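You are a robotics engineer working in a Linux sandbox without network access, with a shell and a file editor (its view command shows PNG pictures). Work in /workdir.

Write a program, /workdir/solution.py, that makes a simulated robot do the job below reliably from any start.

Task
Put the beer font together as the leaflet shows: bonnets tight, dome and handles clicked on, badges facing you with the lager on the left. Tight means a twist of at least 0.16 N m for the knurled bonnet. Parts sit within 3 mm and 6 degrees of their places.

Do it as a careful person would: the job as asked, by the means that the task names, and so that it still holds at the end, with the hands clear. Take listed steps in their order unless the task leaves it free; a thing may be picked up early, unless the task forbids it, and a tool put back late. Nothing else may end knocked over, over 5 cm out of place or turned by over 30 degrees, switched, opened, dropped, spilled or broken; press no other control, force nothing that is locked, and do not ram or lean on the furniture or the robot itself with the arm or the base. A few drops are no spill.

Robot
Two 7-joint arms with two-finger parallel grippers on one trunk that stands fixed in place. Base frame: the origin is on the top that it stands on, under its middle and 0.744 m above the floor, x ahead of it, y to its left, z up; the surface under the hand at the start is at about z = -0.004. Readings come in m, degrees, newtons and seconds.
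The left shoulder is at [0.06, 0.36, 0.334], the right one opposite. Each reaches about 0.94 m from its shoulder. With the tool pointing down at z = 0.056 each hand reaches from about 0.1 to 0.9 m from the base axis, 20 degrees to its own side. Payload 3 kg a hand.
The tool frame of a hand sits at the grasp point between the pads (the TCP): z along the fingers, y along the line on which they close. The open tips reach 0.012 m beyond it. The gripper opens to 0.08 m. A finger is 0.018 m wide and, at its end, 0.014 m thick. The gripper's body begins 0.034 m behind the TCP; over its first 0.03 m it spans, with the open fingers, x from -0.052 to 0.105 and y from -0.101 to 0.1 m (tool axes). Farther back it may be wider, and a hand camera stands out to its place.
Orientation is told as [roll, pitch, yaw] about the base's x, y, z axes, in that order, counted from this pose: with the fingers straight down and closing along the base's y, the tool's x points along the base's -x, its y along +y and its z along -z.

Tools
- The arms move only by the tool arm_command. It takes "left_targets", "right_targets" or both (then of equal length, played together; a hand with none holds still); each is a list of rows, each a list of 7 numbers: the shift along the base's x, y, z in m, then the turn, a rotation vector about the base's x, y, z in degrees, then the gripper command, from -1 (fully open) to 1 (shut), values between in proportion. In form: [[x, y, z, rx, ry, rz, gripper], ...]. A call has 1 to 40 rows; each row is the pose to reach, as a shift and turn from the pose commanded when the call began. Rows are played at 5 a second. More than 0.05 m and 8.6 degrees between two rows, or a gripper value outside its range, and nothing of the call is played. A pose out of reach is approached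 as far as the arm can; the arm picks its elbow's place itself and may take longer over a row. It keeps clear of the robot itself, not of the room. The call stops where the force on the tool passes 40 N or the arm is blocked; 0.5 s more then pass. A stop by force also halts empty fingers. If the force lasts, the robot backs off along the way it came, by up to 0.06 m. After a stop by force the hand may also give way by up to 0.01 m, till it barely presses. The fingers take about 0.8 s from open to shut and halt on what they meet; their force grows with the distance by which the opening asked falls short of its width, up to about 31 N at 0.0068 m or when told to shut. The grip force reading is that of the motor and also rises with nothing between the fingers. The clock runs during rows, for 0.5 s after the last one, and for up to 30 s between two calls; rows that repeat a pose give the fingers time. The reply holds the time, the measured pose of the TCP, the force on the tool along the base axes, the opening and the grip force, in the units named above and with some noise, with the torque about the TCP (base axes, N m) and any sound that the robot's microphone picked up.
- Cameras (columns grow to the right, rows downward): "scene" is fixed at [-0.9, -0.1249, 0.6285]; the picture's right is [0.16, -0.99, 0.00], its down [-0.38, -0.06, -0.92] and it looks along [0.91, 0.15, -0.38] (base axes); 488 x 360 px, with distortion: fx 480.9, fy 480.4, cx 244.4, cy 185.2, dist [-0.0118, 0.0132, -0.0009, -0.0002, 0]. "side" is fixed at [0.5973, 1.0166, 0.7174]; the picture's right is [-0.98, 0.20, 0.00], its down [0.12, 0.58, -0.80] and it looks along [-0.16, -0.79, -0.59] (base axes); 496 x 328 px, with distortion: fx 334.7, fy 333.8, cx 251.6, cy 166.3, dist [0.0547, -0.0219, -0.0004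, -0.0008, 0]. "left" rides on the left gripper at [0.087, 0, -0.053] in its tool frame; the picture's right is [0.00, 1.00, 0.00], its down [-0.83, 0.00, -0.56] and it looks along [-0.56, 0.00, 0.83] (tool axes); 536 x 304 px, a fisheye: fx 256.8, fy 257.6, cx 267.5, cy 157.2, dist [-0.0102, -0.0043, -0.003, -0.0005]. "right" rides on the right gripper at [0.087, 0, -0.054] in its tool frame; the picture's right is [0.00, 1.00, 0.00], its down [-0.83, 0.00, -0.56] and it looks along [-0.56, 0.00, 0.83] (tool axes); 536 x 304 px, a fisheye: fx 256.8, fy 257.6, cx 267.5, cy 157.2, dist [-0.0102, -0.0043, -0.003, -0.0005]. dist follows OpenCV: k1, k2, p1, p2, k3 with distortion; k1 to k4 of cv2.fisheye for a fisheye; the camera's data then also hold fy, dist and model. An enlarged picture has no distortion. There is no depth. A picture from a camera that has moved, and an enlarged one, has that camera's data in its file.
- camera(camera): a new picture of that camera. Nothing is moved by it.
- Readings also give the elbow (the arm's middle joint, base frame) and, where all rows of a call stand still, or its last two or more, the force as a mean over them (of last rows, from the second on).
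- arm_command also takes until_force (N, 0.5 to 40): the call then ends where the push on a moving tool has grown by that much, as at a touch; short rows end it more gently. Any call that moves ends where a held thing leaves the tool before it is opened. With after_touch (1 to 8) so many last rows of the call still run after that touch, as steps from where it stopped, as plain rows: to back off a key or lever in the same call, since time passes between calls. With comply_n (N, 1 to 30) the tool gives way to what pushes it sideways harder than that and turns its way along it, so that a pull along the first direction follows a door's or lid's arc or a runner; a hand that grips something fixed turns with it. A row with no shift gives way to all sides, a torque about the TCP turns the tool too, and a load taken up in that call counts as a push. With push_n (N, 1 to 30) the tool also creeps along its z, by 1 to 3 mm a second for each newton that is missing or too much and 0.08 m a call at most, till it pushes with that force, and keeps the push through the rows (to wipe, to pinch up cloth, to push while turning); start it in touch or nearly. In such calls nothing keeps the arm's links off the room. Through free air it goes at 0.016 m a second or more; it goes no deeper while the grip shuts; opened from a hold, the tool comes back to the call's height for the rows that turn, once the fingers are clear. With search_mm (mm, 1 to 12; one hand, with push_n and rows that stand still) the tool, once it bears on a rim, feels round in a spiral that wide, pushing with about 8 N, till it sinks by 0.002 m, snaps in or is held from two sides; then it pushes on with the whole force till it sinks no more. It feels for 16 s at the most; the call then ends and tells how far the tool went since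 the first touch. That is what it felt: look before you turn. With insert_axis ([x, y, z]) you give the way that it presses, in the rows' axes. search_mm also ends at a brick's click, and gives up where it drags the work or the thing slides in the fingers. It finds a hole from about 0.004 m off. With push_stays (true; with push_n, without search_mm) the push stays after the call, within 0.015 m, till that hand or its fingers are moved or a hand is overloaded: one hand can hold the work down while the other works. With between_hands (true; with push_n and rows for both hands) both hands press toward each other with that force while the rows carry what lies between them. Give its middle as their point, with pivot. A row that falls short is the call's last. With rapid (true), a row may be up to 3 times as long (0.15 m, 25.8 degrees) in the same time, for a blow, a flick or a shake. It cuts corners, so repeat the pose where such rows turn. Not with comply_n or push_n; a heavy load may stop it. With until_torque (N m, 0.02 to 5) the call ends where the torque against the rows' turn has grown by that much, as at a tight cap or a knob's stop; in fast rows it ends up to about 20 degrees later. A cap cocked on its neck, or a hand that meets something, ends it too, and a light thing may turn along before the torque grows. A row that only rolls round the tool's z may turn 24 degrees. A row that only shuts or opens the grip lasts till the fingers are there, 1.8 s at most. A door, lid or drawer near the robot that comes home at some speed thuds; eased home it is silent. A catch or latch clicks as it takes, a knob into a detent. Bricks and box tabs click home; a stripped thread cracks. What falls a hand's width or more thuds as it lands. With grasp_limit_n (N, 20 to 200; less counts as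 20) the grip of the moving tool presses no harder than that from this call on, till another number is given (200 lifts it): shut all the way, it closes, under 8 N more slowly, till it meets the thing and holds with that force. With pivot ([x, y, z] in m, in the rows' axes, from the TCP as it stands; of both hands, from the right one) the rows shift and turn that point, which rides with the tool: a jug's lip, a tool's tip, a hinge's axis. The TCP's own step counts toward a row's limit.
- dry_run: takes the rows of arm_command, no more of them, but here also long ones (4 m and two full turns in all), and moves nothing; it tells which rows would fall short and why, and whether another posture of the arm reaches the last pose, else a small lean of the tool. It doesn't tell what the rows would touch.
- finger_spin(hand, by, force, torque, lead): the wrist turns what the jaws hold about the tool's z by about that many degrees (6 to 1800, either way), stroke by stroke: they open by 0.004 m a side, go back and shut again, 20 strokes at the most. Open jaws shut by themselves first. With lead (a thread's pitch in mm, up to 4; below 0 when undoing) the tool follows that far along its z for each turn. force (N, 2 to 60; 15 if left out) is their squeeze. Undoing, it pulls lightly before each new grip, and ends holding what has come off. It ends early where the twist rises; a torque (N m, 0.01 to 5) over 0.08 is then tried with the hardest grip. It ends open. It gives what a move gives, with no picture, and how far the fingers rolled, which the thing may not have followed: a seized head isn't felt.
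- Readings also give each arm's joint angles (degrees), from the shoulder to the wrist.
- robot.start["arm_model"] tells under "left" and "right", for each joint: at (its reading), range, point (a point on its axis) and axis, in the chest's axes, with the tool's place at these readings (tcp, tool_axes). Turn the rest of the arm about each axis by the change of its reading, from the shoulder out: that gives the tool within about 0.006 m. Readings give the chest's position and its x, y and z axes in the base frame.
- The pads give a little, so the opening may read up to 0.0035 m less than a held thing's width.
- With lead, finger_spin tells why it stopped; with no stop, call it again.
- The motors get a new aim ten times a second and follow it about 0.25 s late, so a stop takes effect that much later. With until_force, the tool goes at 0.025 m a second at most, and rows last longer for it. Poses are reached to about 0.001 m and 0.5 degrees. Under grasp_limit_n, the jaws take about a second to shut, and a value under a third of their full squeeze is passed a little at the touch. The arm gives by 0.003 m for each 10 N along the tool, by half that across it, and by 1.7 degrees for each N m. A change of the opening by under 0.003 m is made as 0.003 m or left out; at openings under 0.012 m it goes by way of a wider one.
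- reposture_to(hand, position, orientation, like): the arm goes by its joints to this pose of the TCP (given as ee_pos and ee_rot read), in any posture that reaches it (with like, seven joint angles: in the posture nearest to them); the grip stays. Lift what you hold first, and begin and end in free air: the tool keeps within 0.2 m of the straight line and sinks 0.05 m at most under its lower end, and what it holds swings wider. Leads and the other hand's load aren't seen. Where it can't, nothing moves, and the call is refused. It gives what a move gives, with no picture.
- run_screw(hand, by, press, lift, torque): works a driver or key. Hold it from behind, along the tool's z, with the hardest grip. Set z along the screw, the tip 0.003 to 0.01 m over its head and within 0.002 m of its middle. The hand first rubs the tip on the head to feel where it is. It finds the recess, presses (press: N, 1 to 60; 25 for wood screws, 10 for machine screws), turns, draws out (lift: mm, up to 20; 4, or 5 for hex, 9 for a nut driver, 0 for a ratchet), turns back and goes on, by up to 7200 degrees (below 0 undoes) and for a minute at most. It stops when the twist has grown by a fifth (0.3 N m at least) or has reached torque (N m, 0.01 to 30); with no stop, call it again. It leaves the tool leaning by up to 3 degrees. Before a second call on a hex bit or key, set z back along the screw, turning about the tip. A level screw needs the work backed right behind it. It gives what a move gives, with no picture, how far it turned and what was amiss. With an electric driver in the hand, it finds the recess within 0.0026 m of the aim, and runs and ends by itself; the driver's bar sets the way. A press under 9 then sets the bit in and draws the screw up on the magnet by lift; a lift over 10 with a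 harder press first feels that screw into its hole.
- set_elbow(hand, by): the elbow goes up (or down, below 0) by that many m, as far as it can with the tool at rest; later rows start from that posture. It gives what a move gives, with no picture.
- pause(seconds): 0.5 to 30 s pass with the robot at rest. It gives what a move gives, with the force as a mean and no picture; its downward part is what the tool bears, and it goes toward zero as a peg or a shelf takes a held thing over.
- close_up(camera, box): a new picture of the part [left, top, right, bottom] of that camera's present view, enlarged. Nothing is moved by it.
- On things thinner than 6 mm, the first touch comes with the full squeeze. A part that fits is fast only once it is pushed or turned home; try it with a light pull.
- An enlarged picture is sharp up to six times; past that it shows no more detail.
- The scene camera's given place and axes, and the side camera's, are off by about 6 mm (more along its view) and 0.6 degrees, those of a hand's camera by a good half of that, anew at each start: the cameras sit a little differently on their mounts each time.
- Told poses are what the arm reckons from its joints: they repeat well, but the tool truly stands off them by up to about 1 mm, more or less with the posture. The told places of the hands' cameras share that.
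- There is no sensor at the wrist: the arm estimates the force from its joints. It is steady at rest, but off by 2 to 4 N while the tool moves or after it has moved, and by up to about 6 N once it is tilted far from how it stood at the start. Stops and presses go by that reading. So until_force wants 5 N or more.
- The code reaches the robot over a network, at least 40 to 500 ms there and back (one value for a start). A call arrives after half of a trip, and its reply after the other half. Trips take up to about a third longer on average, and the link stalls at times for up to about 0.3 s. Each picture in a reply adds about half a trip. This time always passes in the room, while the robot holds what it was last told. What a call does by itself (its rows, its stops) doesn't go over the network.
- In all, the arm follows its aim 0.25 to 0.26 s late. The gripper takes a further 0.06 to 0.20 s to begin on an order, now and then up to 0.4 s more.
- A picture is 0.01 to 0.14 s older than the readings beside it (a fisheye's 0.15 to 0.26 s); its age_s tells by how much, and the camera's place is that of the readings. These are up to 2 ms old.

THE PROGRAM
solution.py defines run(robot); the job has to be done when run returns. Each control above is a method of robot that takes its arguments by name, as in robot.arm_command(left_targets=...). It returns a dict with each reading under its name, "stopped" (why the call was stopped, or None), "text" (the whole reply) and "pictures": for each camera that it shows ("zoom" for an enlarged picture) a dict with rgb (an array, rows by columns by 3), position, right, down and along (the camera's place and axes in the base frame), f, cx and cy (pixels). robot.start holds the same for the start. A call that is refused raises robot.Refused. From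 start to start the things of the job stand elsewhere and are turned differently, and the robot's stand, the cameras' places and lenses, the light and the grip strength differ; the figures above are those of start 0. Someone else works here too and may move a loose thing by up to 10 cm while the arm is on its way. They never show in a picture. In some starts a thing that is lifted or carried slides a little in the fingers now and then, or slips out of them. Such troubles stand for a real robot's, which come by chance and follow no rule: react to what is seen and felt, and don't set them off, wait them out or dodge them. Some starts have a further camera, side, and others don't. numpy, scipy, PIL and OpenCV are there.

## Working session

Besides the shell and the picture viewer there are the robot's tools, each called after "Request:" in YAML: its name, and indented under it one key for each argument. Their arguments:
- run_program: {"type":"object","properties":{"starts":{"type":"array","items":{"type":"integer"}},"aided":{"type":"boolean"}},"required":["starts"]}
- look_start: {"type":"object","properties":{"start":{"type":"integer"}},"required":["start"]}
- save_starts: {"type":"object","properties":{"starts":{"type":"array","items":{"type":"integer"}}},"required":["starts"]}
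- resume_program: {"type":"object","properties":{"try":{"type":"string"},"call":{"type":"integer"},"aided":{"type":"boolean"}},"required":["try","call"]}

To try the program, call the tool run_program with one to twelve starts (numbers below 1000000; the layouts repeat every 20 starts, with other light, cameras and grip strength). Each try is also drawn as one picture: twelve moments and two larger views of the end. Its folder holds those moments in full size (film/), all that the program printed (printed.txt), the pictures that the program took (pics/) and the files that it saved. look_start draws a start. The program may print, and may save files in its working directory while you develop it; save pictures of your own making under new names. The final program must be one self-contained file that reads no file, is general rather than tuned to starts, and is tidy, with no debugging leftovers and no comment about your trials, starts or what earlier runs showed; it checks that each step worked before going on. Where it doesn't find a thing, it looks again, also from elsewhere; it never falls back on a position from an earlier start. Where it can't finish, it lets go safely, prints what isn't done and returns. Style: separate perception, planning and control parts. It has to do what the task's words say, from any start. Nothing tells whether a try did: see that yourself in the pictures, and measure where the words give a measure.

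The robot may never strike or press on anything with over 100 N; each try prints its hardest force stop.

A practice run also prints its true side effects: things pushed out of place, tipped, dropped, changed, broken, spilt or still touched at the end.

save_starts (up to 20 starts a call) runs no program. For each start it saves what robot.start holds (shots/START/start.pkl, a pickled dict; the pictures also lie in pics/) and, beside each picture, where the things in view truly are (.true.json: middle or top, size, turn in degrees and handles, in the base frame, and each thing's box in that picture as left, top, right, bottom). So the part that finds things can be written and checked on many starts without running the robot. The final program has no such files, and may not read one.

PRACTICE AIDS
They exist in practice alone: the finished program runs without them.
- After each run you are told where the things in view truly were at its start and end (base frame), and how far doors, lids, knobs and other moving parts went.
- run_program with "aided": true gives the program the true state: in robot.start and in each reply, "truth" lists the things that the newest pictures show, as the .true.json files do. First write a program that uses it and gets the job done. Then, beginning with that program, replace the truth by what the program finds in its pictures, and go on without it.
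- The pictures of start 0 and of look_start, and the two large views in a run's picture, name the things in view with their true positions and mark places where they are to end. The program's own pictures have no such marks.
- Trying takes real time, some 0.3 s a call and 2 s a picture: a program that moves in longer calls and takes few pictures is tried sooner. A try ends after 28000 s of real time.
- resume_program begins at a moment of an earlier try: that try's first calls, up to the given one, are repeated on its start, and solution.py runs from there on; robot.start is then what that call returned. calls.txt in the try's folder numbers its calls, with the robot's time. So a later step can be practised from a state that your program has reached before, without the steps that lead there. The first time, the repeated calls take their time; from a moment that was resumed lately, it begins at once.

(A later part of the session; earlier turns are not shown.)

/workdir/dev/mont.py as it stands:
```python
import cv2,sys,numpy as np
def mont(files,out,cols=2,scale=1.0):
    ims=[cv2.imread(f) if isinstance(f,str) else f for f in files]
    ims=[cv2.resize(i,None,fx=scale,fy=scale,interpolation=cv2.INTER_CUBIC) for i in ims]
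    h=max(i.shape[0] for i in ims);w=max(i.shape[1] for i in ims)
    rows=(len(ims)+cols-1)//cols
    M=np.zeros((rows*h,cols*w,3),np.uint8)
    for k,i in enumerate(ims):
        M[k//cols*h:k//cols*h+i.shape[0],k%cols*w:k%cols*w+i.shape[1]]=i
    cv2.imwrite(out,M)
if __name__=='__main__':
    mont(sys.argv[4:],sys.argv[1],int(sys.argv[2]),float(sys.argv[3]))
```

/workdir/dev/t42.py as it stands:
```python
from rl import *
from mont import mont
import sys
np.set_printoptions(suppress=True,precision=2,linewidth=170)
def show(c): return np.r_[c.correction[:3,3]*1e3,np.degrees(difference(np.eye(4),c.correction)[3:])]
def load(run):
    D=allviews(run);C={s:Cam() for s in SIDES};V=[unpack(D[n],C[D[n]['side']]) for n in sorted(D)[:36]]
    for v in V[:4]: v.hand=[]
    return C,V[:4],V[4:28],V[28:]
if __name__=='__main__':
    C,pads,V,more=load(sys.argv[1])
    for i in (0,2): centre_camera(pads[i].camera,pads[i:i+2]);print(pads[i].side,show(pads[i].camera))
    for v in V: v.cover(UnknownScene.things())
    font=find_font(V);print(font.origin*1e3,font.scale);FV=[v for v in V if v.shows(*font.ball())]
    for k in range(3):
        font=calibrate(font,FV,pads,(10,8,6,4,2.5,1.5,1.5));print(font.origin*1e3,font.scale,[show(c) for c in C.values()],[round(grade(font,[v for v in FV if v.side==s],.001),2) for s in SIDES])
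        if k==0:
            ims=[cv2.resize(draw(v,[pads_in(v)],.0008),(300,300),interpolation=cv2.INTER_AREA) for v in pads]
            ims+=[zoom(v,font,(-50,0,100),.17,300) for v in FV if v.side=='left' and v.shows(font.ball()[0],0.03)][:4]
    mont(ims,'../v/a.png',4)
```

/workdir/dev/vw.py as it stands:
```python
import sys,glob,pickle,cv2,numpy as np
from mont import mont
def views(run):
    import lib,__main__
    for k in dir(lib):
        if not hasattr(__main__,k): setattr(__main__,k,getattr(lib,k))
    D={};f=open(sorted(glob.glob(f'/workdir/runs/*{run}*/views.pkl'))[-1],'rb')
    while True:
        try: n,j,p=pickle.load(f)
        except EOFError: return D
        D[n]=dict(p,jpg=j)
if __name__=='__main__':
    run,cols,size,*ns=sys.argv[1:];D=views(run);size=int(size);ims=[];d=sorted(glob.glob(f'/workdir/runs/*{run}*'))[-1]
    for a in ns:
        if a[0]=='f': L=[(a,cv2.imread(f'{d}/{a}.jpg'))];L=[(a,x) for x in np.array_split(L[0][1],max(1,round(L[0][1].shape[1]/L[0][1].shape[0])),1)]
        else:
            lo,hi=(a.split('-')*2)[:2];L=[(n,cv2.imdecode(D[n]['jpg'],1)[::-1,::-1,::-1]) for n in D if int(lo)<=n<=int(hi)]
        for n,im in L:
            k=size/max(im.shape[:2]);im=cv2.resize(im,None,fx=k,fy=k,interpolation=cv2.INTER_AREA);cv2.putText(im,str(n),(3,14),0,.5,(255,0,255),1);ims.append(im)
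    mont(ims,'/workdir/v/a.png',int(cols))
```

```bash
cd /workdir; cat dev/t45.py; cat src/n_scout.py src/o_fitter.py src/p_job.py
```

```text
from t42 import *
import time
def bearings(run):
    C,pads,V,more=load(run)
    for i in (0,2): centre_camera(pads[i].camera,pads[i:i+2])
    for v in V: v.cover(UnknownScene.things())
    font=find_font(V);font=calibrate(font,[v for v in V if v.shows(*font.ball())],pads,(10,8,6,4,2.5,1.5,1.5))
    S=Scene(font,V);[balance(c,V,S.greys()) for c in C.values()];V+=more;t=time.time();S.mask(V);return S,V
if __name__=='__main__':
  for run in sys.argv[1:]:
    t=time.time();S,V=bearings(run);names=[s.kind for s in leaflet_steps()];T=truth(run);o=run+' '
    for name in sorted(set(names), key=list(KINDS).index):
        n=names.count(name)
        class N(int):
            def __index__(s): return 9
        F=S.seek(name,V,n+1,S.spots(KINDS[name].grain))
        S.loose+=[th for m,th in F[:n] if m>.2]
        o+=name[:4]+' '+','.join(f"{m*100:.0f}"+('' if min([length(x['centre']-centre(th)) for x in T if name in x['name']]+[1])<.005 else 'x'+(str((centre(th)[:2]*1e3).round().astype(int)) if m>.2 else '')) for m,th in F)+'; '
    pickle.dump(S,open(f'S{int(run.split("start")[1])%20}.pkl','wb'))
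    print(o,f'{time.time()-t:.0f}s',flush=True);allviews.cache_clear()
# ======================================================================================
# The job
# ======================================================================================

class Scout:
    """Takes the cameras round to find out where things are."""

    LIKELY, POSSIBLE = 0.32, 0.2

    def __init__(self, rig):
        self.rig, self.planner = rig, rig.planner

    def survey(self):
        views = []
        for arm in self.rig.nearest_first():
            for posture in self.planner.to_survey(arm):
                with contextlib.suppress(Setback):
                    self.rig.go(arm, posture)
                    views += arm.camera.overview()
        return views

    def look_at(self, arm, middles, radius, direction):
        """Views of balls in the room, from about that direction; none if the arm can't."""
        posture = self.planner.to_view(arm, np.mean(middles, 0), 0.34, direction)
        with contextlib.suppress(Setback):
            if posture is not None:
                self.rig.go(arm, posture)
                return [arm.camera.view_of(middle, radius) for middle in middles]
        return []

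    def get_bearings(self):
        """Finds the font and what stands around it, and calibrates the cameras on the way."""
        rig, pad_views = self.rig, []
        for arm in sorted(rig.arms, key=lambda arm: -arm.pose[1, 3] * SIDES[arm.side]):
            rig.park(arm)
            views = arm.camera.views_of_pads()
            centre_camera(arm.camera, views)
            pad_views += views
        views = self.survey()
        for view in views:
            view.cover(rig.scene.things())
        font = find_font(views)
        font = calibrate(font, [view for view in views if view.shows(*font.ball())], pad_views,
                         (10, 8, 6, 4, 2.5, 1.5, 1.5))
        self.planner.scene = Scene(font, views)
        for arm in rig.nearest_first():
            balance(arm.camera, views, rig.scene.greys())
            views += self.look_at(arm, font.point(lattice((-115, -5), (-55, 55), [0])), 0.085,
                                  font.pose[:3, :3] @ (-0.35, 0.6 * SIDES[arm.side], 1))
        rig.scene.mask(views)
        return views

    def take_stock(self, names):
        """Gets its bearings and finds the named parts, from afar or else from near."""
        views = self.get_bearings()
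        scene = self.rig.scene
        for name in sorted(set(names), key=list(KINDS).index):
            found = scene.seek(name, views, names.count(name), scene.spots(KINDS[name].grain))
            scene.loose += [thing for score, thing in found if score > self.POSSIBLE]
        scene.ground += [thing.origin for thing in scene.loose]
        for name in names:
            if sum(part.kind == name for part in scene.loose) < names.count(name):
                self.find(name)

    def read(self, badge):
        """A standing badge, turned as its print is seen to be from the side that it should face."""
        middle, radius = badge.ball()
        for arm in self.rig.nearest_first():
            views = self.look_at(arm, [middle], radius, UP - badge.pose[:3, 0])
            if views and unit(middle - views[0].eye) @ badge.pose[:3, 0] > 0.4:
                return as_printed(badge, views)
        return badge

    def seek_around(self, name, place, radius=0.14):
        """Looks closely at the table around a place, from two sides."""
        scene, views = self.rig.scene, []
        place = np.array([*place[:2], scene.table])
        middles = place + lattice((-0.5, 0.5), (-0.5, 0.5), [0]) * radius
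        outward = unit((place - scene.font.origin) * [1, 1, 0])
        for lean in (-0.35, 0.35):
            direction = UP + 0.2 * outward + lean * np.cross(UP, outward)
            arms = sorted(self.rig.arms, key=lambda arm: 0.3 * arm.parked - place[1] * SIDES[arm.side])
            views += (self.look_at(arms[0], middles, 0.7 * radius, direction)
                      or self.look_at(arms[1], middles, 0.7 * radius, direction))
        scene.mask(views)
        return scene.seek(name, views, 1, scene.spots(KINDS[name].grain, place, radius), True)

    def seek_all_over(self, name):
        scene, views = self.rig.scene, self.survey()
        scene.mask(views)
        return scene.seek(name, views, 1, scene.spots(KINDS[name].grain), True)

    def find(self, name, last_place=None):
        """Looks for a part: where it last was, then all over from afar, then closely."""
        scene, found = self.rig.scene, []
        centre = scene.font.origin if last_place is None else last_place
        places = sorted(lattice((0.07, 0.3, 0.53), span(0.46, 0.23), [0]),
                        key=lambda place: length(place - centre))
        searches = [functools.partial(self.seek_around, name, place) for place in [centre, *places]]
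        searches.insert(1, functools.partial(self.seek_all_over, name))
        for index, search in enumerate(searches):
            found = sorted(found + search(), key=lambda pair: -pair[0])
            if found and found[0][0] > max(self.LIKELY - 0.04 * index, self.POSSIBLE):
                break
        scene.loose += [thing for score, thing in found[:1] if score > self.POSSIBLE]



class Handler:
    """Takes parts up and sets them down. Its forces are in newtons."""

    TOUCH, BUMP = 7, 12
    GENTLE, UNLIMITED = 20, 200

    def __init__(self, rig):
        self.rig, self.planner, self.scene = rig, rig.planner, rig.scene
        self.haven = None

    @contextlib.contextmanager
    def visit(self, arm, approach):
        """Brings an arm to the start of an approach, and back out if something there goes wrong."""
        if approach.cost == math.inf:
            raise Setback(f"the {arm.side} arm has no room")
        if not arm.load and arm.opening != approach.opening:
            arm.set_opening(approach.opening)
        self.haven = None
        try:
            self.rig.go(arm, approach.posture)
            yield
        except Setback as setback:
            if isinstance(setback, Obstruction):
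                self.planner.shun(arm, approach)
            if self.haven is not None and arm.miss(self.haven) > 0.003:
                arm.push(self.haven, 0.05)
            raise

    def advance(self, arm, pose, force=None):
        """Moves to a pose in free air, which becomes the one to fall back on."""
        arm.move(pose, 0.05, force)
        self.haven = pose

    def look_in(self, arm, approach, balls):
        """Views of balls in the room, taken from two places on the way in."""
        views = []
        for pose in approach.poses[:2]:
            self.advance(arm, pose, self.BUMP)
            for view in arm.camera.views_of(balls):
                view.hand += [arm.held] if arm.load else []
                views.append(view)
        return views

    def inspect(self, plan):
        """Looks closely at a plan's part, and returns it as it is seen."""
        scene, part = self.scene, plan.part
        views = self.look_in(plan.arm, plan.approach, framing(part, 0.01))
        score, seen = find_from_near(part, views, scene.near(part, views))
        scene.loose.remove(part)
        if score < 0.22:
            scene.disprove(part)
            raise Setback(f"the {part.kind} is not where it was")
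        scene.loose.append(seen)
        return seen

    def take(self, plan):
        arm = plan.arm
        with self.visit(arm, plan.approach):
            seen = self.inspect(plan)
            try:
                approach = self.grasp(plan, seen)
            except Obstruction:
                self.planner.failed_holds.append((seen.kind, plan.hold))
                raise
            self.scene.loose.remove(seen)
            self.haven = approach.poses[3]
            for pose in approach.poses[3:]:
                self.advance(arm, pose)
        self.check_load(arm)

    def grasp(self, plan, part):
        """Closes the fingers on a part as it was just seen. Returns the approach that it took."""
        arm, hold, approach = plan.arm, plan.hold, self.planner.adjusted(plan, part)
        if approach is None:
            raise Setback(f"the {part.kind} lies otherwise than it seemed")
        near, grasp = approach.poses[1:3]
        if approach.opening != arm.opening:
            arm.set_opening(approach.opening)
        arm.move(near, within=0.001)
        if arm.push(grasp, 0.025, self.TOUCH):
            arm.lower(-0.001, 0.025)
        if arm.miss(grasp) > 0.003:
            raise Obstruction("the fingers meet something")
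        slack = apply(inverse(arm.pose), grasp[:3, 3]) * [1, 0, 1]
        arm.set_opening(0.0, grasp_limit_n=self.GENTLE if part.kind == "seal" else self.UNLIMITED)
        least = 0.3 if hold.cost >= MAKESHIFT or part.kind == "seal" else 0.85
        if not max(least * hold.width - 0.0015, 0.001) < arm.width < 1.1 * hold.width + 0.0015:
            arm.set_opening(approach.opening)
            raise Obstruction(f"the fingers did not close on the {part.kind}")
        arm.load = part.at(shift(slack) @ inverse(hold.grip))
        arm.source = Place(shift(off_the_feet(part)) @ part.pose)
        return approach

    def check_load(self, arm):
        """Looks at how the load sits in the fingers, and notes where it was lost if it is gone."""
        views = arm.camera.views_of(framing(arm.held, 0.008))
        if arm.width < 0.001:
            self.scene.mislaid.append(arm.held)
            arm.load = None
            raise Setback(f"the {self.scene.mislaid[-1].kind} has slipped out of the fingers")
        score, seen = find_in_hand(arm.held, views)
        if score > 0.2:
            arm.load = arm.load.at(inverse(views[0].tool) @ seen.pose)

    def let_go(self, arm, approach):
        """Opens the fingers, and returns the two poses that lead out."""
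        arm.load = None
        arm.set_opening(approach.opening)
        return shift(arm.pose[:3, 3] - approach.poses[2, :3, 3]) @ approach.poses[3:]

    def set_down(self, arm, wanted, seat):
        """Sets the load down at the wanted place, or else where there is room."""
        place, approach = self.planner.to_set_down(arm, wanted, seat)
        with self.visit(arm, approach):
            self.advance(arm, approach.poses[1], self.BUMP)
            self.check_load(arm)
            part = arm.load.at(place.pose)
            lowest, floor = (thing.surface(0.01)[:, 2].min() for thing in (arm.held, part))
            arm.lower(lowest - floor + (0.0005 if part.kind == "seal" else 0.006), 0.01, self.TOUCH)
            (self.scene.mislaid if is_awry(part) else self.scene.loose).append(part)
            for pose in self.let_go(arm, approach):
                self.advance(arm, pose)

    def put_back(self, arm, seat):
        """Empties a hand: where its load came from, else where there is room, else right below."""
        for _ in range(3):
            with contextlib.suppress(Setback):
                if arm.load:
                    self.check_load(arm)
                    self.set_down(arm, arm.source, seat)
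        if arm.load:
            above = arm.aim
            arm.lower(above[2, 3] - self.scene.table, 0.025, self.TOUCH)
            self.scene.mislaid.append(arm.held)
            arm.load = None
            arm.set_opening(arm.width + 0.012)
            arm.push(above, 0.05)


class Fitter(Handler):
    """Puts parts on their seats and makes them fast."""

    FIRM = 29
    TIGHT = 0.3  # N m; the leaflet's 0.16 with a margin for the error of the reading
    FASTENED = ("piston", "bonnet", "dome", "handle")

    def install(self, arm, step):
        """Puts the load on its seat. Says whether it is then felt and seen to be home."""
        approach = self.planner.to_seat(arm, step)
        with self.visit(arm, approach):
            font = self.sight_seat(arm, step, approach)
            seat = approach.poses[2] @ arm.load.pose
            seat[:3, 3] = font.point(step.seat)
            arm.heard = ""
            if not any(self.enter(arm, step, font, seat) for _ in range(2)):
                raise Obstruction(f"the {step.title} does not go in")
            self.scene.fitted[step] = arm.load.at(seat)
            return self.secure(arm, step, font, approach)

    def mend(self, step):
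        """Looks again at a part that may not be home, and fastens it anew if it is in its seat."""
        scene, part = self.scene, self.scene.fitted[step]
        plan = self.planner.to_regrasp(part)
        with self.visit(plan.arm, plan.approach):
            views = self.look_in(plan.arm, plan.approach, framing(part, 0.025))
            font = scene.font_near(step.seat, views)
            seen = self.seen_on_seat(step, font, views)
            if seen and step.is_home(font, seen) and step.kind != "bonnet":
                return True
            if seen and step.has_entered(font, seen) and step.kind in self.FASTENED:
                scene.fitted[step] = part.at(shift(seen.ball()[0] - part.ball()[0]) @ part.pose)
                return self.secure(plan.arm, step, font, self.grasp(plan, scene.fitted[step]))
        del scene.fitted[step]
        (scene.loose if seen else scene.mislaid).append(seen or part)
        raise Setback(f"the {step.title} is not in its place")

    def sight_seat(self, arm, step, approach):
        seated = arm.load.at(self.scene.font.frame(*step.seat))
        height = self.scene.font.point(0, 0, (step.mouth + step.snag) / 2)[2]
        balls = [((*middle[:2], height), radius) for middle, radius in framing(seated, 0.015)]
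        return self.scene.font_near(step.seat, self.look_in(arm, approach, balls))

    def seen_on_seat(self, step, font, views):
        """The step's part as the views show it at its seat, or None."""
        part = self.scene.fitted[step].at(font.frame(*step.seat))
        others = [font, *(thing for other, thing in self.scene.fitted.items() if other != step)]
        score, seen = find_seated(part, views, others)
        if score > (0.35 if step.kind == "seal" else 0.18):
            return seen
        return part if step.kind == "seal" and shows_seal(views, font, step.seat) else None

    def enter(self, arm, step, font, seat):
        """Lowers the load into its seat, feeling for the way if need be. Says if it went in."""
        self.check_load(arm)
        seated = seat @ inverse(arm.load.pose)
        hover = shift(((step.mouth - step.seat[2]) * font.scale + 4) * MM * UP) @ seated
        if not self.planner.allows(arm, [hover, shift(0.002 * UP) @ seated]):
            raise Setback(f"the {step.kind} has shifted too far in the fingers")
        arm.move(hover, force=self.BUMP)
        if step.kind == "seal":
            arm.push(seated, 0.01, self.TOUCH)
            return True
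        force = self.FIRM if step.kind == "piston" else self.TOUCH
        for feel in (False, True):
            if feel:
                arm.play(np.zeros((3, 6)), push_n=10, search_mm=4, insert_axis=[0, 0, -1])
            arm.lower(arm.aim[2, 3] - seated[2, 3] + 0.012, 0.012, force)
            if font.drawn(arm.held.origin)[2] < step.snag + (1 if feel else 0):
                return True
        arm.move(shift(0.02 * UP) @ hover, 0.03)
        return False

    def secure(self, arm, step, font, approach):
        """Fastens a seated load and withdraws. Says whether it is felt and seen to be home."""
        try:
            fast = self.fasten(arm, step, font)
        finally:
            way_out = self.let_go(arm, approach)
        views = []
        for pose in way_out:
            self.advance(arm, pose)
            views += arm.camera.views_of(framing(self.scene.fitted[step], 0.012))
        seen = self.seen_on_seat(step, font, views)
        return fast and seen is not None and step.is_home(font, seen)

    def fasten(self, arm, step, font):
        """Screws, presses or clicks the load home. Says if it was felt or heard to get there."""
        if step.kind == "bonnet":
            aside = length((arm.pose[:3, 3] - font.point(step.seat))[:2])
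            return aside < 0.002 and angle_between(arm.pose[:3, 2], -UP) < 2.5 and self.screw(arm)
        if step.kind in self.FASTENED:
            arm.lower(arm.aim[2, 3] - arm.pose[2, 3], 0.02)
            arm.lower(0.028, 0.008, self.FIRM)
        elif step.kind != "seal":
            play = (font.point(step.seat) - arm.held.origin) * [1, 1, 0]
            arm.push(shift(0.6 * play + 0.001 * UP) @ arm.aim, 0.005)
        return step.kind not in ("dome", "handle") or "snap" in arm.heard

    def screw(self, arm):
        """Runs the bonnet down, then twists it once more to measure that it is tight."""
        start, posture = arm.pose, arm.posture
        for _ in range(3):
            if arm.call("finger_spin", hand=arm.side, by=1800, force=15, torque=self.TIGHT,
                        lead=1.5):
                break
        arm.opening = arm.width
        grasp = shift((arm.pose[2, 3] - start[2, 3]) * UP) @ start
        halfway = arm.kinematics.tool((posture + arm.posture) / 2)[0]
        for degrees in (-math.degrees(difference(start, halfway)[5]), -20, -10):
            arm.move(grasp @ turn("z", degrees))
        arm.set_opening(0.0)
        twist = np.radians(np.outer(np.arange(1, 31), [0, 0, 0, 0, 0, -0.7]))
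        return "torque" in (arm.play(twist, until_torque=self.TIGHT) or "")


def leaflet_steps():
    steps = [Step("drip tray", "tray", (TRAY_X, 0, 6.4), 11, 8.4),
             Step("drip grid", "grid", (TRAY_X, 0, 23), 31, 24.3)]
    for side, sign in SIDES.items():
        steps += [Step(f"{side} {kind}", kind, (TAP_X, sign * TAP_Y, height), mouth, snag)
                  for kind, height, mouth, snag in (("seal", TAP_TOP - 3, TAP_TOP, TAP_TOP),
                                                    ("piston", 195, 219, 204),
                                                    ("bonnet", 202.8, 245, 216))]
    steps.append(Step("dome", "dome", (0, 0, 227.3), COLUMN_TOP, 231.8))
    steps += [Step(kind, kind, (0, SIDES[side] * TAP_Y, 211), SLOT_TOP, 215)
              for kind, side in (("lager badge", "left"), ("cider badge", "right"))]
    steps += [Step(f"{side} handle", "handle", (TAP_X, sign * TAP_Y, 228), 245, 238)
              for side, sign in SIDES.items()]
    return steps


class Job:
    """Works through the leaflet."""

    ATTEMPTS, DOUBTS = 14, 4

    def __init__(self, robot):
        self.rig = Rig(robot)
        self.scout = Scout(self.rig)
        self.steps, self.done = leaflet_steps(), []
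        self.fitter = None

    def prepare(self):
        self.scout.take_stock([step.kind for step in self.steps])
        self.fitter = Fitter(self.rig)

    def seat_of(self, part):
        scene = self.rig.scene
        steps = [step for step in self.steps if step.kind == part.kind]
        return min(steps, key=lambda step: step in scene.fitted).place(scene.font)

    def parts_for(self, step):
        """The loose parts that would do for a step. Whatever is missing is looked for first."""
        scene = self.rig.scene
        while scene.mislaid:
            part = scene.mislaid.pop()
            self.scout.find(part.kind, part.ball()[0])
        if all(part.kind != step.kind for part in scene.loose):
            self.scout.find(step.kind)
        parts = [part for part in scene.loose if part.kind == step.kind]
        if not parts:
            raise Impasse(f"no {step.kind} is to be found")
        return parts

    def plans_for(self, step, parts):
        """Plans to clear the seat, to move the step's part, and to make room around that part."""
        scene, planner = self.rig.scene, self.rig.planner
        for other in scene.beside(parts[0].at(step.place(scene.font).pose), 0.006):
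            yield planner.to_shift(other, self.seat_of(other))[1]
        yield planner.choose(parts, step)
        for other in scene.beside(parts[0], 0.06):
            yield planner.to_shift(other, self.seat_of(other))[1]

    def attempt(self, step):
        """Moves one part, or mends the step's own. Says whether the step is done by that."""
        scene, fitter = self.rig.scene, self.fitter
        if step in scene.fitted:
            return fitter.mend(step)
        parts = self.parts_for(step)
        plan = next(filter(None, self.plans_for(step, parts)), None)
        if plan is None:
            scene.loose.remove(parts[0])
            scene.disprove(parts[0])
            raise Setback(f"the {step.kind} is out of reach where it seems to be")
        seat = self.seat_of(plan.part)
        try:
            fitter.take(plan)
            if plan.stopover is None:
                return fitter.install(plan.arm, step)
            fitter.set_down(plan.arm, plan.stopover, seat)
            return False
        finally:
            fitter.put_back(plan.arm, seat)

    def check_print(self, step):
        """Takes a badge that does not read right from the front for loose again."""
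        scene = self.rig.scene
        seen = self.scout.read(scene.fitted[step])
        if seen is not scene.fitted[step]:
            del scene.fitted[step]
            scene.loose.append(seen)
            raise Setback(f"the {step.title} is the wrong way round")

    def do(self, step):
        """Works at a step. Says whether it is done; if not, its part is at least on the seat."""
        doubts = 0
        for _ in range(self.ATTEMPTS):
            try:
                if self.attempt(step):
                    if is_badge(step):
                        self.check_print(step)
                    return True
            except Setback as setback:
                print(f"{step.title}: {setback}")
            doubts = doubts + 1 if step in self.rig.scene.fitted else 0
            if doubts == self.DOUBTS:
                return False
        raise Impasse(f"the {step.title} has failed too often")

    def run(self):
        try:
            self.prepare()
            for step in self.steps:
                if self.do(step):
                    self.done.append(step)
                    print(f"{step.title}: done")
        except (Impasse, Setback) as reason:
            print(f"Stopped: {reason}.")
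        for arm in self.rig.arms:
            with contextlib.suppress(Setback):
                self.rig.park(arm)
        undone = [step.title for step in self.steps if step not in self.done]
        print("Not done: " + ", ".join(undone) if undone else "The font is put together.")


def run(robot):
    Job(robot).run()
```

```bash
cd /workdir; ls runs | tr '\n' ' '; du -sh runs; df -h /workdir | tail -1; cat dev/rl.py; cat dev/dbg.py
```

```text
002_start8 004_start8 005_start8 006_start8 007_start0 008_start1 008_start10 008_start2 008_start3 008_start4 008_start5 008_start6 008_start7 008_start8 008_start9 009_start8 010_start8 011_start9 012_start9 013_start9 014_start9 015_start9 016_start9 017_start2 018_start11 018_start12 019_start11 020_start12 021_start12 022_start11 023_start12 024_start12 025_start12 026_start13 026_start14 026_start15 029_start16 029_start17 029_start18 030_start17 030_start19 030_start20 030_start21 031_start7 032_start7 033_start20 033_start22 033_start23 033_start24 034_start20 034_start22 034_start23 034_start24 035_start25 035_start28 035_start29 035_start31 4.6G	runs
/dev/vda        252G  6.3G   75G   8% /
"loads views and scenes saved by a run"
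from lib import *
import vw,functools
@functools.lru_cache(None)
def allviews(run): return vw.views(run)
def rundir(run): return sorted(glob.glob(f'/workdir/runs/{run}*'))[-1]
def mk(run,p):
    c=Cam();c.correction=p['corr'];c.cast=p['cast'];v=unpack(dict(p,jpg=allviews(run)[p['n']]['jpg']),c);v.hand=p['more'];v.n=p['n'];return v
def fresh(*things):
    for t in things:
        if t.kind in KINDS: t.solids=KINDS[t.kind].solids
        if t.kind=='font': t.solids=font_shape()
        if t.kind=='stand': t.solids=stand_shape()
        if t.kind=='rack': t.solids=rack_shape()
def seekdata(run,name):
    allviews(run);P,S=pickle.load(open(f'{rundir(run)}/{name}.pkl','rb'));fresh(*S.things());V=[mk(run,p) for p in P];S.mask(V);return V,S
def fits(run):
    allviews(run);f=open(f'{rundir(run)}/fits.pkl','rb')
    while True:
        try: k,who,g,th,P,oth=pickle.load(f)
        except EOFError: return
        fresh(g,th,*oth);yield k,who,g,th,P,oth
def colours(v,pts):
    px=v.project(pts);r,g,b=((5.0+sample(v.smooth,px))/v.camera.cast).T
    return np.stack([np.log(r/g),np.log(g/b),np.maximum(r,g)/v.light],1)[v.seen(px)>.9]
class FakeRobot:
    def __init__(s,start): s.start=start
def state(run,n):
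    import __main__,lib
    for k in dir(lib):
        if not hasattr(__main__,k): setattr(__main__,k,getattr(lib,k))
    scene,arms,title,start=pickle.load(open(f'{rundir(run)}/state{n}.pkl','rb'));fresh(*scene.things())
    job=Job(FakeRobot(start));job.rig.planner.scene=scene
    for a,x in zip(job.rig.arms,arms): a.camera.correction,a.camera.cast,a.parked,a.opening,a.load=x
    return job
def zoom(v,th,p,r,size=330,others=()):
    m=th.point(*p);c=v.project(m);k=size/(2*r/v.pixel_size(m));M=np.array([[k,0,size/2-k*c[0]],[0,k,size/2-k*c[1]]])
    im=cv2.warpAffine((255*(v.rgb[...,::-1]/255.)**0.8).astype(np.uint8),M,(size,size),flags=cv2.INTER_CUBIC)
    P,_=v.outline(th,r/10,others)
    for u,w in (v.project(P)-c)*k+size/2: cv2.circle(im,(int(u*16),int(w*16)),12,(0,255,0),-1,cv2.LINE_AA,4)
    return im[::-1,::-1]
def truth(run,n=60):
    "truth at the last call up to n, merged"
    T=None
    for l in open(f'{rundir(run)}/truth.txt'):
        k,r=l.split(' ',1)
        if int(k)>n and T: break
        r=eval(r)
        if T is None or len(r)>=len(T)-3: T=r
    return T
def first_state(run): return min(int(f.split('state')[-1][:-4]) for f in glob.glob(f'{rundir(run)}/state*.pkl'))
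@functools.lru_cache(None)
def truths(run):
    return [(int(l.split(' ',1)[0]),l.split(' ',1)[1]) for l in open(f'{rundir(run)}/truth.txt')]
def true_at(run,n,kind,near):
    for k,r in sorted(truths(run),key=lambda x:(abs(x[0]-n)))[:6]:
        c=[x for x in eval(r) if kind in x['name']]
        if c: return min(c,key=lambda x:length(x['centre']-near))
def centre(t): return t.point(t.drawn(t.corners()).min(0)/2+t.drawn(t.corners()).max(0)/2)
RUNS=sorted(f.split('/')[-2] for f in glob.glob('/workdir/runs/*/fits.pkl') if glob.glob(f.replace('fits.pkl','truth.txt')) and glob.glob(f.replace('fits.pkl','views.pkl')))
def cases(kind=None,who=None,runs=None):
    for run in runs or RUNS:
        try:
            for k,w,g,th,P,oth in fits(run):
                if (kind is None or g.kind in kind) and (who is None or w in who):
                    yield run,k,w,g,th,[mk(run,p) for p in P],oth,true_at(run,P[-1]['n'],g.kind,centre(th))
        except (KeyError,AttributeError,TypeError) as e: print('skip',run,repr(e))
        allviews.cache_clear()
def at_truth(t,x):
    "upright thing moved to its true place"
    p=turn('z',x['yaw']+90*(t.kind in('tray','grid')));t=t.at(p);return t.at(shift(x['centre']-centre(t))@p)

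import pickle, time, os
np.set_printoptions(suppress=True,linewidth=200,precision=2)
class Spy:
    "logs every call; keeps the pictures' data"
    def __init__(s,robot):
        s.r=robot;s.start=robot.start;s.Refused=robot.Refused;s.n=0;s.f=open('log.txt','w');s.t0=time.time();s.truth=[];s.k=0;s.setbacks=0;s.dump=open('fits.pkl','wb');s.views=open('views.pkl','wb')
    def log(s,*a):
        print(*a,file=s.f,flush=True)
    def __getattr__(s,name):
        def call(**kw):
            side=kw.get('hand') or kw.get('camera') or ('left' if 'left_targets' in kw else 'right' if 'right_targets' in kw else s.__dict__.get('side','left'))
            s.side=side
            brief=' '.join(f'{k}={v}' if not k.endswith('targets') else f'{len(v)}x{np.round(np.array(v[-1][:3])*1e3,1).tolist()}' for k,v in kw.items() if k not in('hand','camera','position','orientation','like','box','seconds'))
            try: o=getattr(s.r,name)(**kw)
            except s.Refused as e:
                s.log('REFUSED',name,side,np.round(kw.get('like',[])),np.round(kw.get('position',[]),3),e);raise
            s.n+=1
            if s.n>globals().get('MAX_CALLS',1100): raise SystemExit
            if 'time' in o:
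                std=('stopped','text','time','pictures','truth','chest position','chest axes','head pan, tilt')
                extra={k:v for k,v in o.items() if k not in std and not k.startswith(('left_','right_')) and 'joints allow' not in k and not k.startswith(('stopped in','stops so far','the hardest')) and 'fingers rolled' not in k}
                s.log(f"  #{s.n} t{o['time']:.0f}/{time.time()-s.t0:.0f}",name[:5],side[0],brief,np.round(np.array(o[side+'_ee_pos'])*1e3,1).tolist(),'F',o[side+'_force'],'w',round(o[side+'_width']*1e3,1),o[side+'_gripper_force'],np.round(o[side+'_joint angles']).astype(int).tolist() if name=='reposture_to' else '','LIKE '+str(np.round(kw['like'])) if 'like' in kw and np.abs(np.array(kw['like'])-o[side+'_joint angles']).max()>8 else '','M',o[side+'_moment'],'R',o[side+'_ee_rot'],'STOP '+o['stopped'][11:].replace(' hand): the force on the tool changed by as much as was asked',' uf)').replace('; the commanded pose now lies on the row\'s line, as far along as the tool got','') if o['stopped'] else '','EXTRA '+str(extra) if extra else '')
                if name=='finger_spin' or o['stopped'] or 'search_mm' in kw: print(s.n,o['text'],file=open('texts.txt','a'))
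            if o.get('truth'): s.truth=o['truth'];print(s.n,o['truth'],file=open('truth.txt','a'))
            return o
        return call
def pack(v):
    return dict(n=v.n,f=v.focal,cx=v.centre[0],cy=v.centre[1],told=v.told,side=v.camera.arm.side,corr=v.camera.correction.copy(),cast=getattr(v.camera,'cast',None),hand=(v.tool,v.opening),more=v.hand)
def _tile(v,th,others,size=300):
    k=size/max(v.rgb.shape[:2]);im=cv2.resize((255*(v.rgb[...,::-1]/255.)**0.75).astype(np.uint8),None,fx=k,fy=k,interpolation=cv2.INTER_AREA)
    P,_=v.outline(th,v.pixel_size(th.ball()[0])*9,others)
    for u,w in (v.project(P)+.5)*k-.5: cv2.circle(im,(int(u*16),int(w*16)),8,(0,255,0),-1,cv2.LINE_AA,4)
    return im[::-1,::-1]
def _install(S):
    import sys
    G=globals();depth=[0]
    e0=Camera.enlarge
    def enlarge(self,box):
        v=e0(self,box);v.n=S.n;pickle.dump((S.n,cv2.imencode('.jpg',v.rgb,[cv2.IMWRITE_JPEG_QUALITY,95])[1],pack(v)),S.views);S.views.flush();return v
    Camera.enlarge=enlarge
    def wrapfit(name,oi):
        f0=G[name]
        def f(*a,**k):
            depth[0]+=1
            try: r=f0(*a,**k)
            finally: depth[0]-=1
            g,V=a[:2]
            if depth[0]==0 and 0<len(V)<=4 and g.kind!='pads':
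                th=r[1] if isinstance(r,tuple) else r;oth=a[oi] if len(a)>oi else k.get('others',());S.k+=1
                R=V[-1].tool[:3,:3];who=sys._getframe(1).f_code.co_name
                c=g.drawn(g.ball()[0]) if g.kind!='font' else g.drawn(V[-1].tool[:3,3])
                S.log(f'FIT{S.k} {who} {g.kind} tool-d',(th.point(c)-g.point(c))@R*1e3,np.degrees(difference(g.pose,th.pose)[3:]@R),f's{th.scale/g.scale:.3f} g{grade(g,V,.0004,oth):.2f}>{grade(th,V,.0004,oth):.2f}',f'm{r[0]:.2f}' if isinstance(r,tuple) else '')
                cv2.imwrite(f'f{S.k}.jpg',np.hstack([_tile(v,th,oth) for v in V]))
                pickle.dump((S.k,who,g,th,[pack(v) for v in V],list(oth)),S.dump);S.dump.flush()
            return r
        G[name]=f
    wrapfit('fit',4);wrapfit('settle',4)
    for n,i in (('find_in_hand',9),('find_seated',2),('find_from_near',2)):
        if n in G: wrapfit(n,i)
    s0=Scene.seek
    def seek(self,name,views,*a,**k):
        t=time.time();depth[0]+=1
        try: r=s0(self,name,views,*a,**k)
        finally: depth[0]-=1
        S.log('SEEK',name,len(views),[(round(float(m),2),(th.ball()[0]*1e3).round().tolist(),round(float(th.axis[2]),2)) for m,th in r],f'{time.time()-t:.0f}s')
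        pickle.dump(([pack(v) for v in views],self),open(f'seek{S.n}_{name[:4]}.pkl','wb'));return r
    Scene.seek=seek
    c0=Planner.choose
    def choose(self,parts,step,*a,**k):
        t=time.time();pickle.dump((self.scene,step),open(f'scene{S.n}.pkl','wb'));r=c0(self,parts,step,*a,**k)
        S.log(f'CHOOSE @{S.n}',step.title,r and (r[1].side,'tilt',round(angle_between(r[2].grip[:3,2],-UP)*np.sign(r[2].grip[2,0]+1e-9)),round(float(r[2].cost),2),round(float(r[3].cost),2),round(float(r[3].opening),3)),f'{time.time()-t:.0f}s');return r
    Planner.choose=choose
    def after(cls,name,fn):
        f0=getattr(cls,name)
        def f(self,*a,**k):
            r=f0(self,*a,**k);fn(r,self,*a);return r
        setattr(cls,name,f)
    def true(kind,near):
        c=[x for x in S.truth if kind in x['name']]
        return min(c,key=lambda x:length(x['centre']-near)) if c else None
    def cmp(th):
        m=th.point(th.drawn(th.corners()).min(0)/2+th.drawn(th.corners()).max(0)/2);x=true(th.kind,m)
        return '' if not x else f"true-belief {((x['centre']-m)*1e3).round(1)} tilt {x.get('tilt',0)}/{angle_between(th.axis,UP):.0f}"
    after(Fitter,'enter',lambda r,self,arm,step,font,seat:S.log('ENTER',step.title,r,font.drawn(arm.held.origin)-step.seat,cmp(arm.held)))
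    after(Fitter,'fasten',lambda r,self,arm,step,*a:S.log('FASTEN',step.title,r))
    after(Handler,'check_load',lambda r,self,arm:S.log('LOAD',cmp(arm.held)))
    after(Fitter,'seen_on_seat',lambda r,self,step,font,views:S.log('SEEN',step.title,r and (step.is_home(font,r),font.drawn(r.origin)-step.seat,cmp(r))))
    after(Planner,'to_regrasp',lambda r,self,part:S.log('MEND',part.kind,r.arm.side,r.hold.cost,r.approach.cost))
    after(Planner,'to_shift',lambda r,self,part,seat:S.log('SHIFT',part.kind,r[0],r[1] and (r[1].arm.side,r[1].hold.cost,r[1].stopover.pose[:3,3].round(3))))
    after(Scout,'read',lambda r,self,b:S.log('READ',r is b))
    if 'DROPS' in G:
        # DROPS: {step title: list of moments ('low' / 'high')}; opens the fingers behind the program's back
        def drop(self,arm):
            if G['DROPS'].get(S.step) and G['DROPS'][S.step][0]==sys._getframe(1).f_locals['when']:
                G['DROPS'][S.step].pop(0);S.log('DROP',arm.load.kind,(arm.pose[:3,3]*1e3).round())
                arm.set_opening(min(arm.width+.02,.08));arm.rest(1);arm.set_opening(0.);S.setbacks-=2
        t0=Handler.take
        def take(self,plan):
            t0(self,plan);when='low';drop(self,plan.arm)
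            if plan.arm.width<.001: self.check_load(plan.arm)
        Handler.take=take
        r0=Arm.reposture
        def reposture(self,q):
            r=r0(self,q);when='high'
            if self.load and r:
                drop(None,self)
                if self.width<.001: raise Setback('left the tool')
            return r
        Arm.reposture=reposture
    i0=Setback.__init__
    def init(self,*a):
        i0(self,*a)
        if not isinstance(self,Refusal): S.log('SETBACK',*a);S.setbacks+=1
        if S.setbacks>G.get('MAX_SETBACKS',9): raise SystemExit
    Setback.__init__=init
    for c in list(G.values()):
        if isinstance(c,type) and c.__module__==Job.__module__ and c.__name__!='Job':
            c.__module__='__main__';setattr(sys.modules['__main__'],c.__name__,c)
    d0=Job.do
    def do(self,step):
        pickle.dump((self.rig.scene,[(a.camera.correction,a.camera.cast,a.parked,a.opening,a.load) for a in self.rig.arms],step.title,S.start0),open(f'state{S.n}.pkl','wb'))
        S.log(f'STEP @{S.n}',step.title);S.step=step.title
        if step.title in G.get('SKIP',()): return False
        if step.title==G.get('STOP_AT'): raise SystemExit
        return d0(self,step)
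    Job.do=do
    if 'RESUME' in G:
        scene,arms,title,S.start=pickle.loads(G['RESUME'])
        def prepare(self):
            self.rig.planner.scene=scene;self.fitter=Fitter(self.rig)
            scene.font.solids=font_shape();scene.stand.solids=stand_shape()
            for t in scene.loose+list(scene.fitted.values()): t.solids=KINDS[t.kind].solids
            for a,x in zip(self.rig.arms,arms): a.camera.correction,a.camera.cast,a.parked,a.opening,a.load=x
            self.steps[:]=self.steps[[s.title for s in self.steps].index(title):];self.rig.arms[0].rest()
        Job.prepare=prepare
    S.start0={k:v for k,v in S.start.items() if k!='truth'}
    S.start0['pictures']={k:dict(p,rgb=np.zeros((*p['rgb'].shape[:2],0),np.uint8)) for k,p in S.start['pictures'].items()}
_run=run
def run(robot):
    S=Spy(robot);_install(S)
    try: _run(S)
    except SystemExit: pass
```

```bash
cd /workdir; cat src/d_view.py
```

```text
# ======================================================================================
# Perception
# ======================================================================================

def sample(image, pixels):
    """The image's values at the pixels, which may be an array of any shape."""
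    flat = np.ascontiguousarray(pixels, np.float32).reshape(-1, 2)
    padded = np.resize(flat, (len(flat) // 1024 + 1, 1024, 2))
    values = cv2.remap(image, padded, None, cv2.INTER_LINEAR, borderMode=cv2.BORDER_REPLICATE)
    values = values.reshape(-1, *image.shape[2:])[:len(flat)]
    return values.reshape(*pixels.shape[:-1], *image.shape[2:])


class View:
    """An enlarged picture, which is free of distortion, with the pose of its camera."""

    def __init__(self, picture, camera, tool, opening):
        self.rgb = picture["rgb"]
        self.focal = picture["f"]
        self.centre = np.array([picture["cx"], picture["cy"]])
        self.told = shift(picture["position"])
        axes = np.column_stack([picture["right"], picture["down"], picture["along"]])
        self.told[:3, :3] = Rotation.from_matrix(axes).as_matrix()
        self.camera, self.tool, self.opening = camera, tool, opening
        self.hand = [Thing("hand", finger_shape(opening) + HAND_BODY[:1], tool)]
        self.levels, self.fields = [], {}
        self.smooth = cv2.blur(self.rgb, (3, 3))
        self.light = np.clip(np.percentile(self.smooth[::4, ::4, 0], 70), 110, 190)
        self.clear = np.ones(self.rgb.shape[:2], np.float32)

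    @property
    def pose(self):
        return self.told @ self.camera.correction

    @property
    def eye(self):
        return self.pose[:3, 3]

    def project(self, points):
        pose = self.pose
        local = (points - pose[:3, 3]) @ pose[:3, :3]
        return self.centre + self.focal * local[..., :2] / np.maximum(local[..., 2:], 1e-4)

    def rays(self, pixels):
        flat = (np.asarray(pixels, float) - self.centre) / self.focal
        return np.concatenate([flat, np.ones_like(flat[..., :1])], -1) @ self.pose[:3, :3].T

    def at_height(self, pixels, height):
        rays = self.rays(pixels)
        return self.eye + rays * ((height - self.eye[2]) / np.minimum(rays[..., 2:], -1e-3))

    def contains(self, pixels, border=3):
        size = np.array(self.rgb.shape[1::-1])
        return ((pixels >= border) & (pixels <= size - 1 - border)).all(-1)

    def shows(self, middle, radius):
        return self.contains(self.project(middle), -radius / self.pixel_size(middle))

    def cover(self, things):
        """Leaves out the parts of the picture that these things fill."""
        for thing in things:
            for solid in thing.solids:
                points = thing.point(apply(solid.pose, solid.surface(25)))
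                points = points[apply(inverse(self.pose), points)[:, 2] > 0.02]
                if len(points):
                    hull = cv2.convexHull(self.project(points).astype(np.int32))
                    cv2.fillConvexPoly(self.clear, hull, 0)
        self.fields.clear()

    def cover_edges(self, things):
        """Leaves out the edges of these things, so that they do not pass for those of others."""
        for thing in things:
            points = self.outline(thing, 0.003)[0]
            for point, pixel in zip(points, self.project(points).round().astype(int)):
                cv2.circle(self.clear, pixel, round(0.0025 / self.pixel_size(point)), 0, -1)
        self.fields.clear()

    def seen(self, pixels):
        return sample(self.clear, pixels) * self.contains(pixels)

    def pixel_size(self, point):
        return max(apply(inverse(self.pose), point)[2], 0.03) / self.focal

    def normals(self, points, along):
        """The unit normals, in the picture, of edges through the points."""
        step = unit(self.project(points + along * 1e-4) - self.project(points))
        return np.stack([-step[:, 1], step[:, 0]], 1)

    def level(self, index):
        """The picture halved so many times, its dark tones stretched and its colours deepened."""
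        if not self.levels:
            tones = 26 * np.sqrt(self.rgb.astype(np.float32) + 20)
            hues = cv2.GaussianBlur(tones - tones.mean(2, keepdims=True), (0, 0), 1.0)
            self.levels.append(cv2.GaussianBlur(tones, (0, 0), 0.7) + 2 * hues)
        while len(self.levels) <= index:
            self.levels.append(cv2.pyrDown(self.levels[-1]))
        return self.levels[index]

    def colours(self, points):
        """The colours of those points that are seen, and which these are."""
        pixels = self.project(points)
        seen = self.seen(pixels) > 0.9
        return 5.0 + sample(self.smooth, pixels[seen]), seen

    def tinted(self, points, colour):
        """For each point: whether it has a colour in that range, and whether it is seen at all."""
        colours, seen = self.colours(points)
        red, green, blue = (colours / self.camera.cast).T
        found = np.stack([np.log(red / green), np.log(green / blue),
                          np.maximum(red, green) / self.light], 1)
        result = np.array([seen, seen], float)
        low, high = np.transpose(colour)
        result[0, seen] = ((found > low) & (found < high)).all(1)
        return result

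    def shade(self, points):
        """For each point: the logarithm of its brightness, if it is seen, and whether it is."""
        pixels = self.project(points)
        seen = self.seen(pixels) > 0.9
        brightness = (5.0 + sample(self.smooth, pixels).mean(-1)) / self.light
        return np.array([seen * np.log(brightness), seen])

    def field(self, index):
        """For each pixel of a level: the doubled direction of its edge, and whether it counts."""
        if index not in self.fields:
            dx = cv2.Scharr(self.level(index), cv2.CV_32F, 1, 0, scale=1 / 32)
            dy = cv2.Scharr(self.level(index), cv2.CV_32F, 0, 1, scale=1 / 32)
            xx, yy, xy = (dx * dx).sum(2), (dy * dy).sum(2), (dx * dy).sum(2)
            energy = xx + yy
            floor = (2 * np.median(energy) + 0.5 * cv2.GaussianBlur(energy, (0, 0), 3)
                     + (self.level(index).mean(2) / 85) ** 3)
            gain = 0.8 / (energy + floor) + 0.5 / (energy + floor + 1500)
            edges = np.dstack([(xx - yy) * gain, 2 * xy * gain])
            edges -= 0.7 * cv2.GaussianBlur(edges, (0, 0), 8)  # wood grain runs one way all over
            counts = np.pad(self.clear[::2 ** index, ::2 ** index][1:-1, 1:-1], 1)[..., None]
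            self.fields[index] = np.dstack([edges * counts, counts])
        return self.fields[index]

    def agreement(self, points, along, offsets, tolerance):
        """For each offset: how much of the edges the picture bears out, and how much it shows."""
        index = int(np.clip(math.log2(tolerance / self.pixel_size(points.mean(0))) + 0.5, 0, 5))
        nx, ny = self.normals(points, along).T
        weight = length(np.cross(along, unit(points - self.eye)))
        wanted = (np.stack([nx * nx - ny * ny, 2 * nx * ny, 1 + 0 * nx]) * weight).T
        local = (apply(inverse(self.pose), points).T.astype(np.float32)[:, None]
                 + (offsets @ self.pose[:3, :3]).T.astype(np.float32)[:, :, None])
        focal, cx, cy = np.float32([self.focal, *self.centre]) / 2 ** index
        gain = focal / np.maximum(local[2], 1e-3)
        found = cv2.remap(self.field(index), local[0] * gain + cx, local[1] * gain + cy,
                          cv2.INTER_LINEAR)
        sums = np.einsum("opc,pc->co", found, wanted.astype(np.float32))
        return np.array([sums[0] + sums[1], sums[2]])

    def snap(self, points, along, reach):
        """Finds the picture's edge near each point: its pixel, its normal and a weight."""
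        reach = max(reach / self.pixel_size(points.mean(0)), 2.0)
        index = int(np.clip(math.log2(reach / 5), 0, 4))
        stride = 2 ** index
        steps = span(reach / stride + 2, 1.0)
        pixels, normals = self.project(points), self.normals(points, along)
        across = pixels[:, None] / stride + steps[:, None] * normals[:, None]
        sideways = span(2, 1.0)[:, None, None, None] * (normals[:, None, ::-1] * [1, -1])
        colours = sample(self.level(index), across + sideways).mean(0)
        slope = length(colours[:, 2:] - colours[:, :-2]) / 2
        before, here, after = slope[:, :-2], slope[:, 1:-1], slope[:, 2:]
        nearness = np.exp(-(steps[2:-2] * stride / reach) ** 2)
        merit = np.where((here >= before) & (here > after), here / (here + 15) * nearness, 0)
        pick = np.arange(len(points)), merit.argmax(1)
        before, here, after = before[pick], here[pick], after[pick]
        fine = np.clip(0.5 * (after - before) / np.maximum(2 * here - before - after, 1e-6), -1, 1)
        found = pixels + ((steps[2:-2][pick[1]] + fine) * stride)[:, None] * normals
        weight = (merit[pick] > 0) * here ** 2 / (here ** 2 + 36) * self.seen(found)
        return found, normals, weight

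    def edge_planes(self, points, along, reach):
        """The planes through the eye and the edges found near the points, with weights."""
        found, normals, weight = self.snap(points, along, reach)
        planes = np.cross(self.rays(found), self.rays(found + normals[:, ::-1] * [1, -1]))
        return unit(planes), weight

    def outline(self, thing, spacing, others=()):
        points, along = thing.outline(self.eye, spacing, [*others, *self.hand])
        inside = self.contains(self.project(points))
        return points[inside], along[inside]
```

```bash
cd /workdir/dev; cat lib.py; cat t42.py | head -30; (OMP_NUM_THREADS=1 setsid nohup python t45.py 026_start13 026_start14 026_start15 029_start16 029_start17 029_start18 030_start19 030_start21 031_start7 034_start20 034_start22 034_start23 034_start24 035_start25 035_start28 035_start29 035_start31 > /tmp/t45.txt 2>&1 &) ; sleep 100; cat /tmp/t45.txt
```

```text
import os
os.environ["OMP_NUM_THREADS"]=os.environ["OPENBLAS_NUM_THREADS"]="1"
import glob,os
for _f in sorted(glob.glob('/workdir/src/*.py')):
    exec(compile(open(_f).read(),_f,'exec'),globals())
import pickle
from mont import mont
class Cam:
    def __init__(s): s.correction=np.eye(4);s.cast=np.array([1,.9,.8])
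def draw(view,things,spacing=1.5e-3,scale=1,flip=True,color=(0,255,0)):
    im=cv2.resize(view.rgb[...,::-1],None,fx=scale,fy=scale,interpolation=cv2.INTER_CUBIC)
    for t in things:
        P,_=view.outline(t,spacing)
        for u,v in (view.project(P)+0.5)*scale-0.5:
            cv2.circle(im,(int(u*16),int(v*16)),8,color,-1,cv2.LINE_AA,4)
    return im[::-1,::-1].copy() if flip else im
def unpack(p,cam):
    rgb=cv2.imdecode(p['jpg'],1);T=p['told']
    pic=dict(rgb=rgb,f=p['f'],cx=p['cx'],cy=p['cy'],position=T[:3,3],right=T[:3,0],down=T[:3,1],along=T[:3,2])
    v=View(pic,cam,*p['hand']);v.side=p['side']
    return v
np.set_printoptions(suppress=True,linewidth=170,precision=3)
def crops(V,th,n=3,size=260,others=(),dots=True,grow=1.5):
    m,r=th.ball();out=[]
    V=sorted([v for v in V if v.seen(v.project(m)[None])[0]>0],key=lambda v:v.pixel_size(m)-v.contains(v.project(m),r/v.pixel_size(m)))
    for v in V[:n]:
        c=v.project(m);k=size/(2*grow*r/v.pixel_size(m));M=np.array([[k,0,size/2-k*c[0]],[0,k,size/2-k*c[1]]])
        im=cv2.warpAffine((255*(v.rgb[...,::-1]/255.)**0.7).astype(np.uint8),M,(size,size),flags=cv2.INTER_CUBIC)
        P,_=v.outline(th,r/12,others)
        if dots:
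          for u,w in (v.project(P)-c)*k+size/2: cv2.circle(im,(int(u*16),int(w*16)),10,(0,255,0),-1,cv2.LINE_AA,4)
        out.append(im[::-1,::-1])
    return out+[np.zeros((size,size,3),np.uint8)]*(n-len(out))
from rl import *
from mont import mont
import sys
np.set_printoptions(suppress=True,precision=2,linewidth=170)
def show(c): return np.r_[c.correction[:3,3]*1e3,np.degrees(difference(np.eye(4),c.correction)[3:])]
def load(run):
    D=allviews(run);C={s:Cam() for s in SIDES};V=[unpack(D[n],C[D[n]['side']]) for n in sorted(D)[:36]]
    for v in V[:4]: v.hand=[]
    return C,V[:4],V[4:28],V[28:]
if __name__=='__main__':
    C,pads,V,more=load(sys.argv[1])
    for i in (0,2): centre_camera(pads[i].camera,pads[i:i+2]);print(pads[i].side,show(pads[i].camera))
    for v in V: v.cover(UnknownScene.things())
    font=find_font(V);print(font.origin*1e3,font.scale);FV=[v for v in V if v.shows(*font.ball())]
    for k in range(3):
        font=calibrate(font,FV,pads,(10,8,6,4,2.5,1.5,1.5));print(font.origin*1e3,font.scale,[show(c) for c in C.values()],[round(grade(font,[v for v in FV if v.side==s],.001),2) for s in SIDES])
        if k==0:
            ims=[cv2.resize(draw(v,[pads_in(v)],.0008),(300,300),interpolation=cv2.INTER_AREA) for v in pads]
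            ims+=[zoom(v,font,(-50,0,100),.17,300) for v in FV if v.side=='left' and v.shows(font.ball()[0],0.03)][:4]
    mont(ims,'../v/a.png',4)
035_start31 grid 33,15x; tray 32,12x; dome 52,4x; lage 44,14x; cide 47; seal 72,72,2x; bonn 40,35,6x; pist 59,59,19x; hand 49,34,13x;  102s
```

```bash
ps aux | grep t45 | cut -c1-250; cat /tmp/t45.txt
```

```text
agent    12398  0.0  0.0   4320  2620 ?        S    13:34   0:00 grep t45
035_start31 grid 33,15x; tray 32,12x; dome 52,4x; lage 44,14x; cide 47; seal 72,72,2x; bonn 40,35,6x; pist 59,59,19x; hand 49,34,13x;  102s
```

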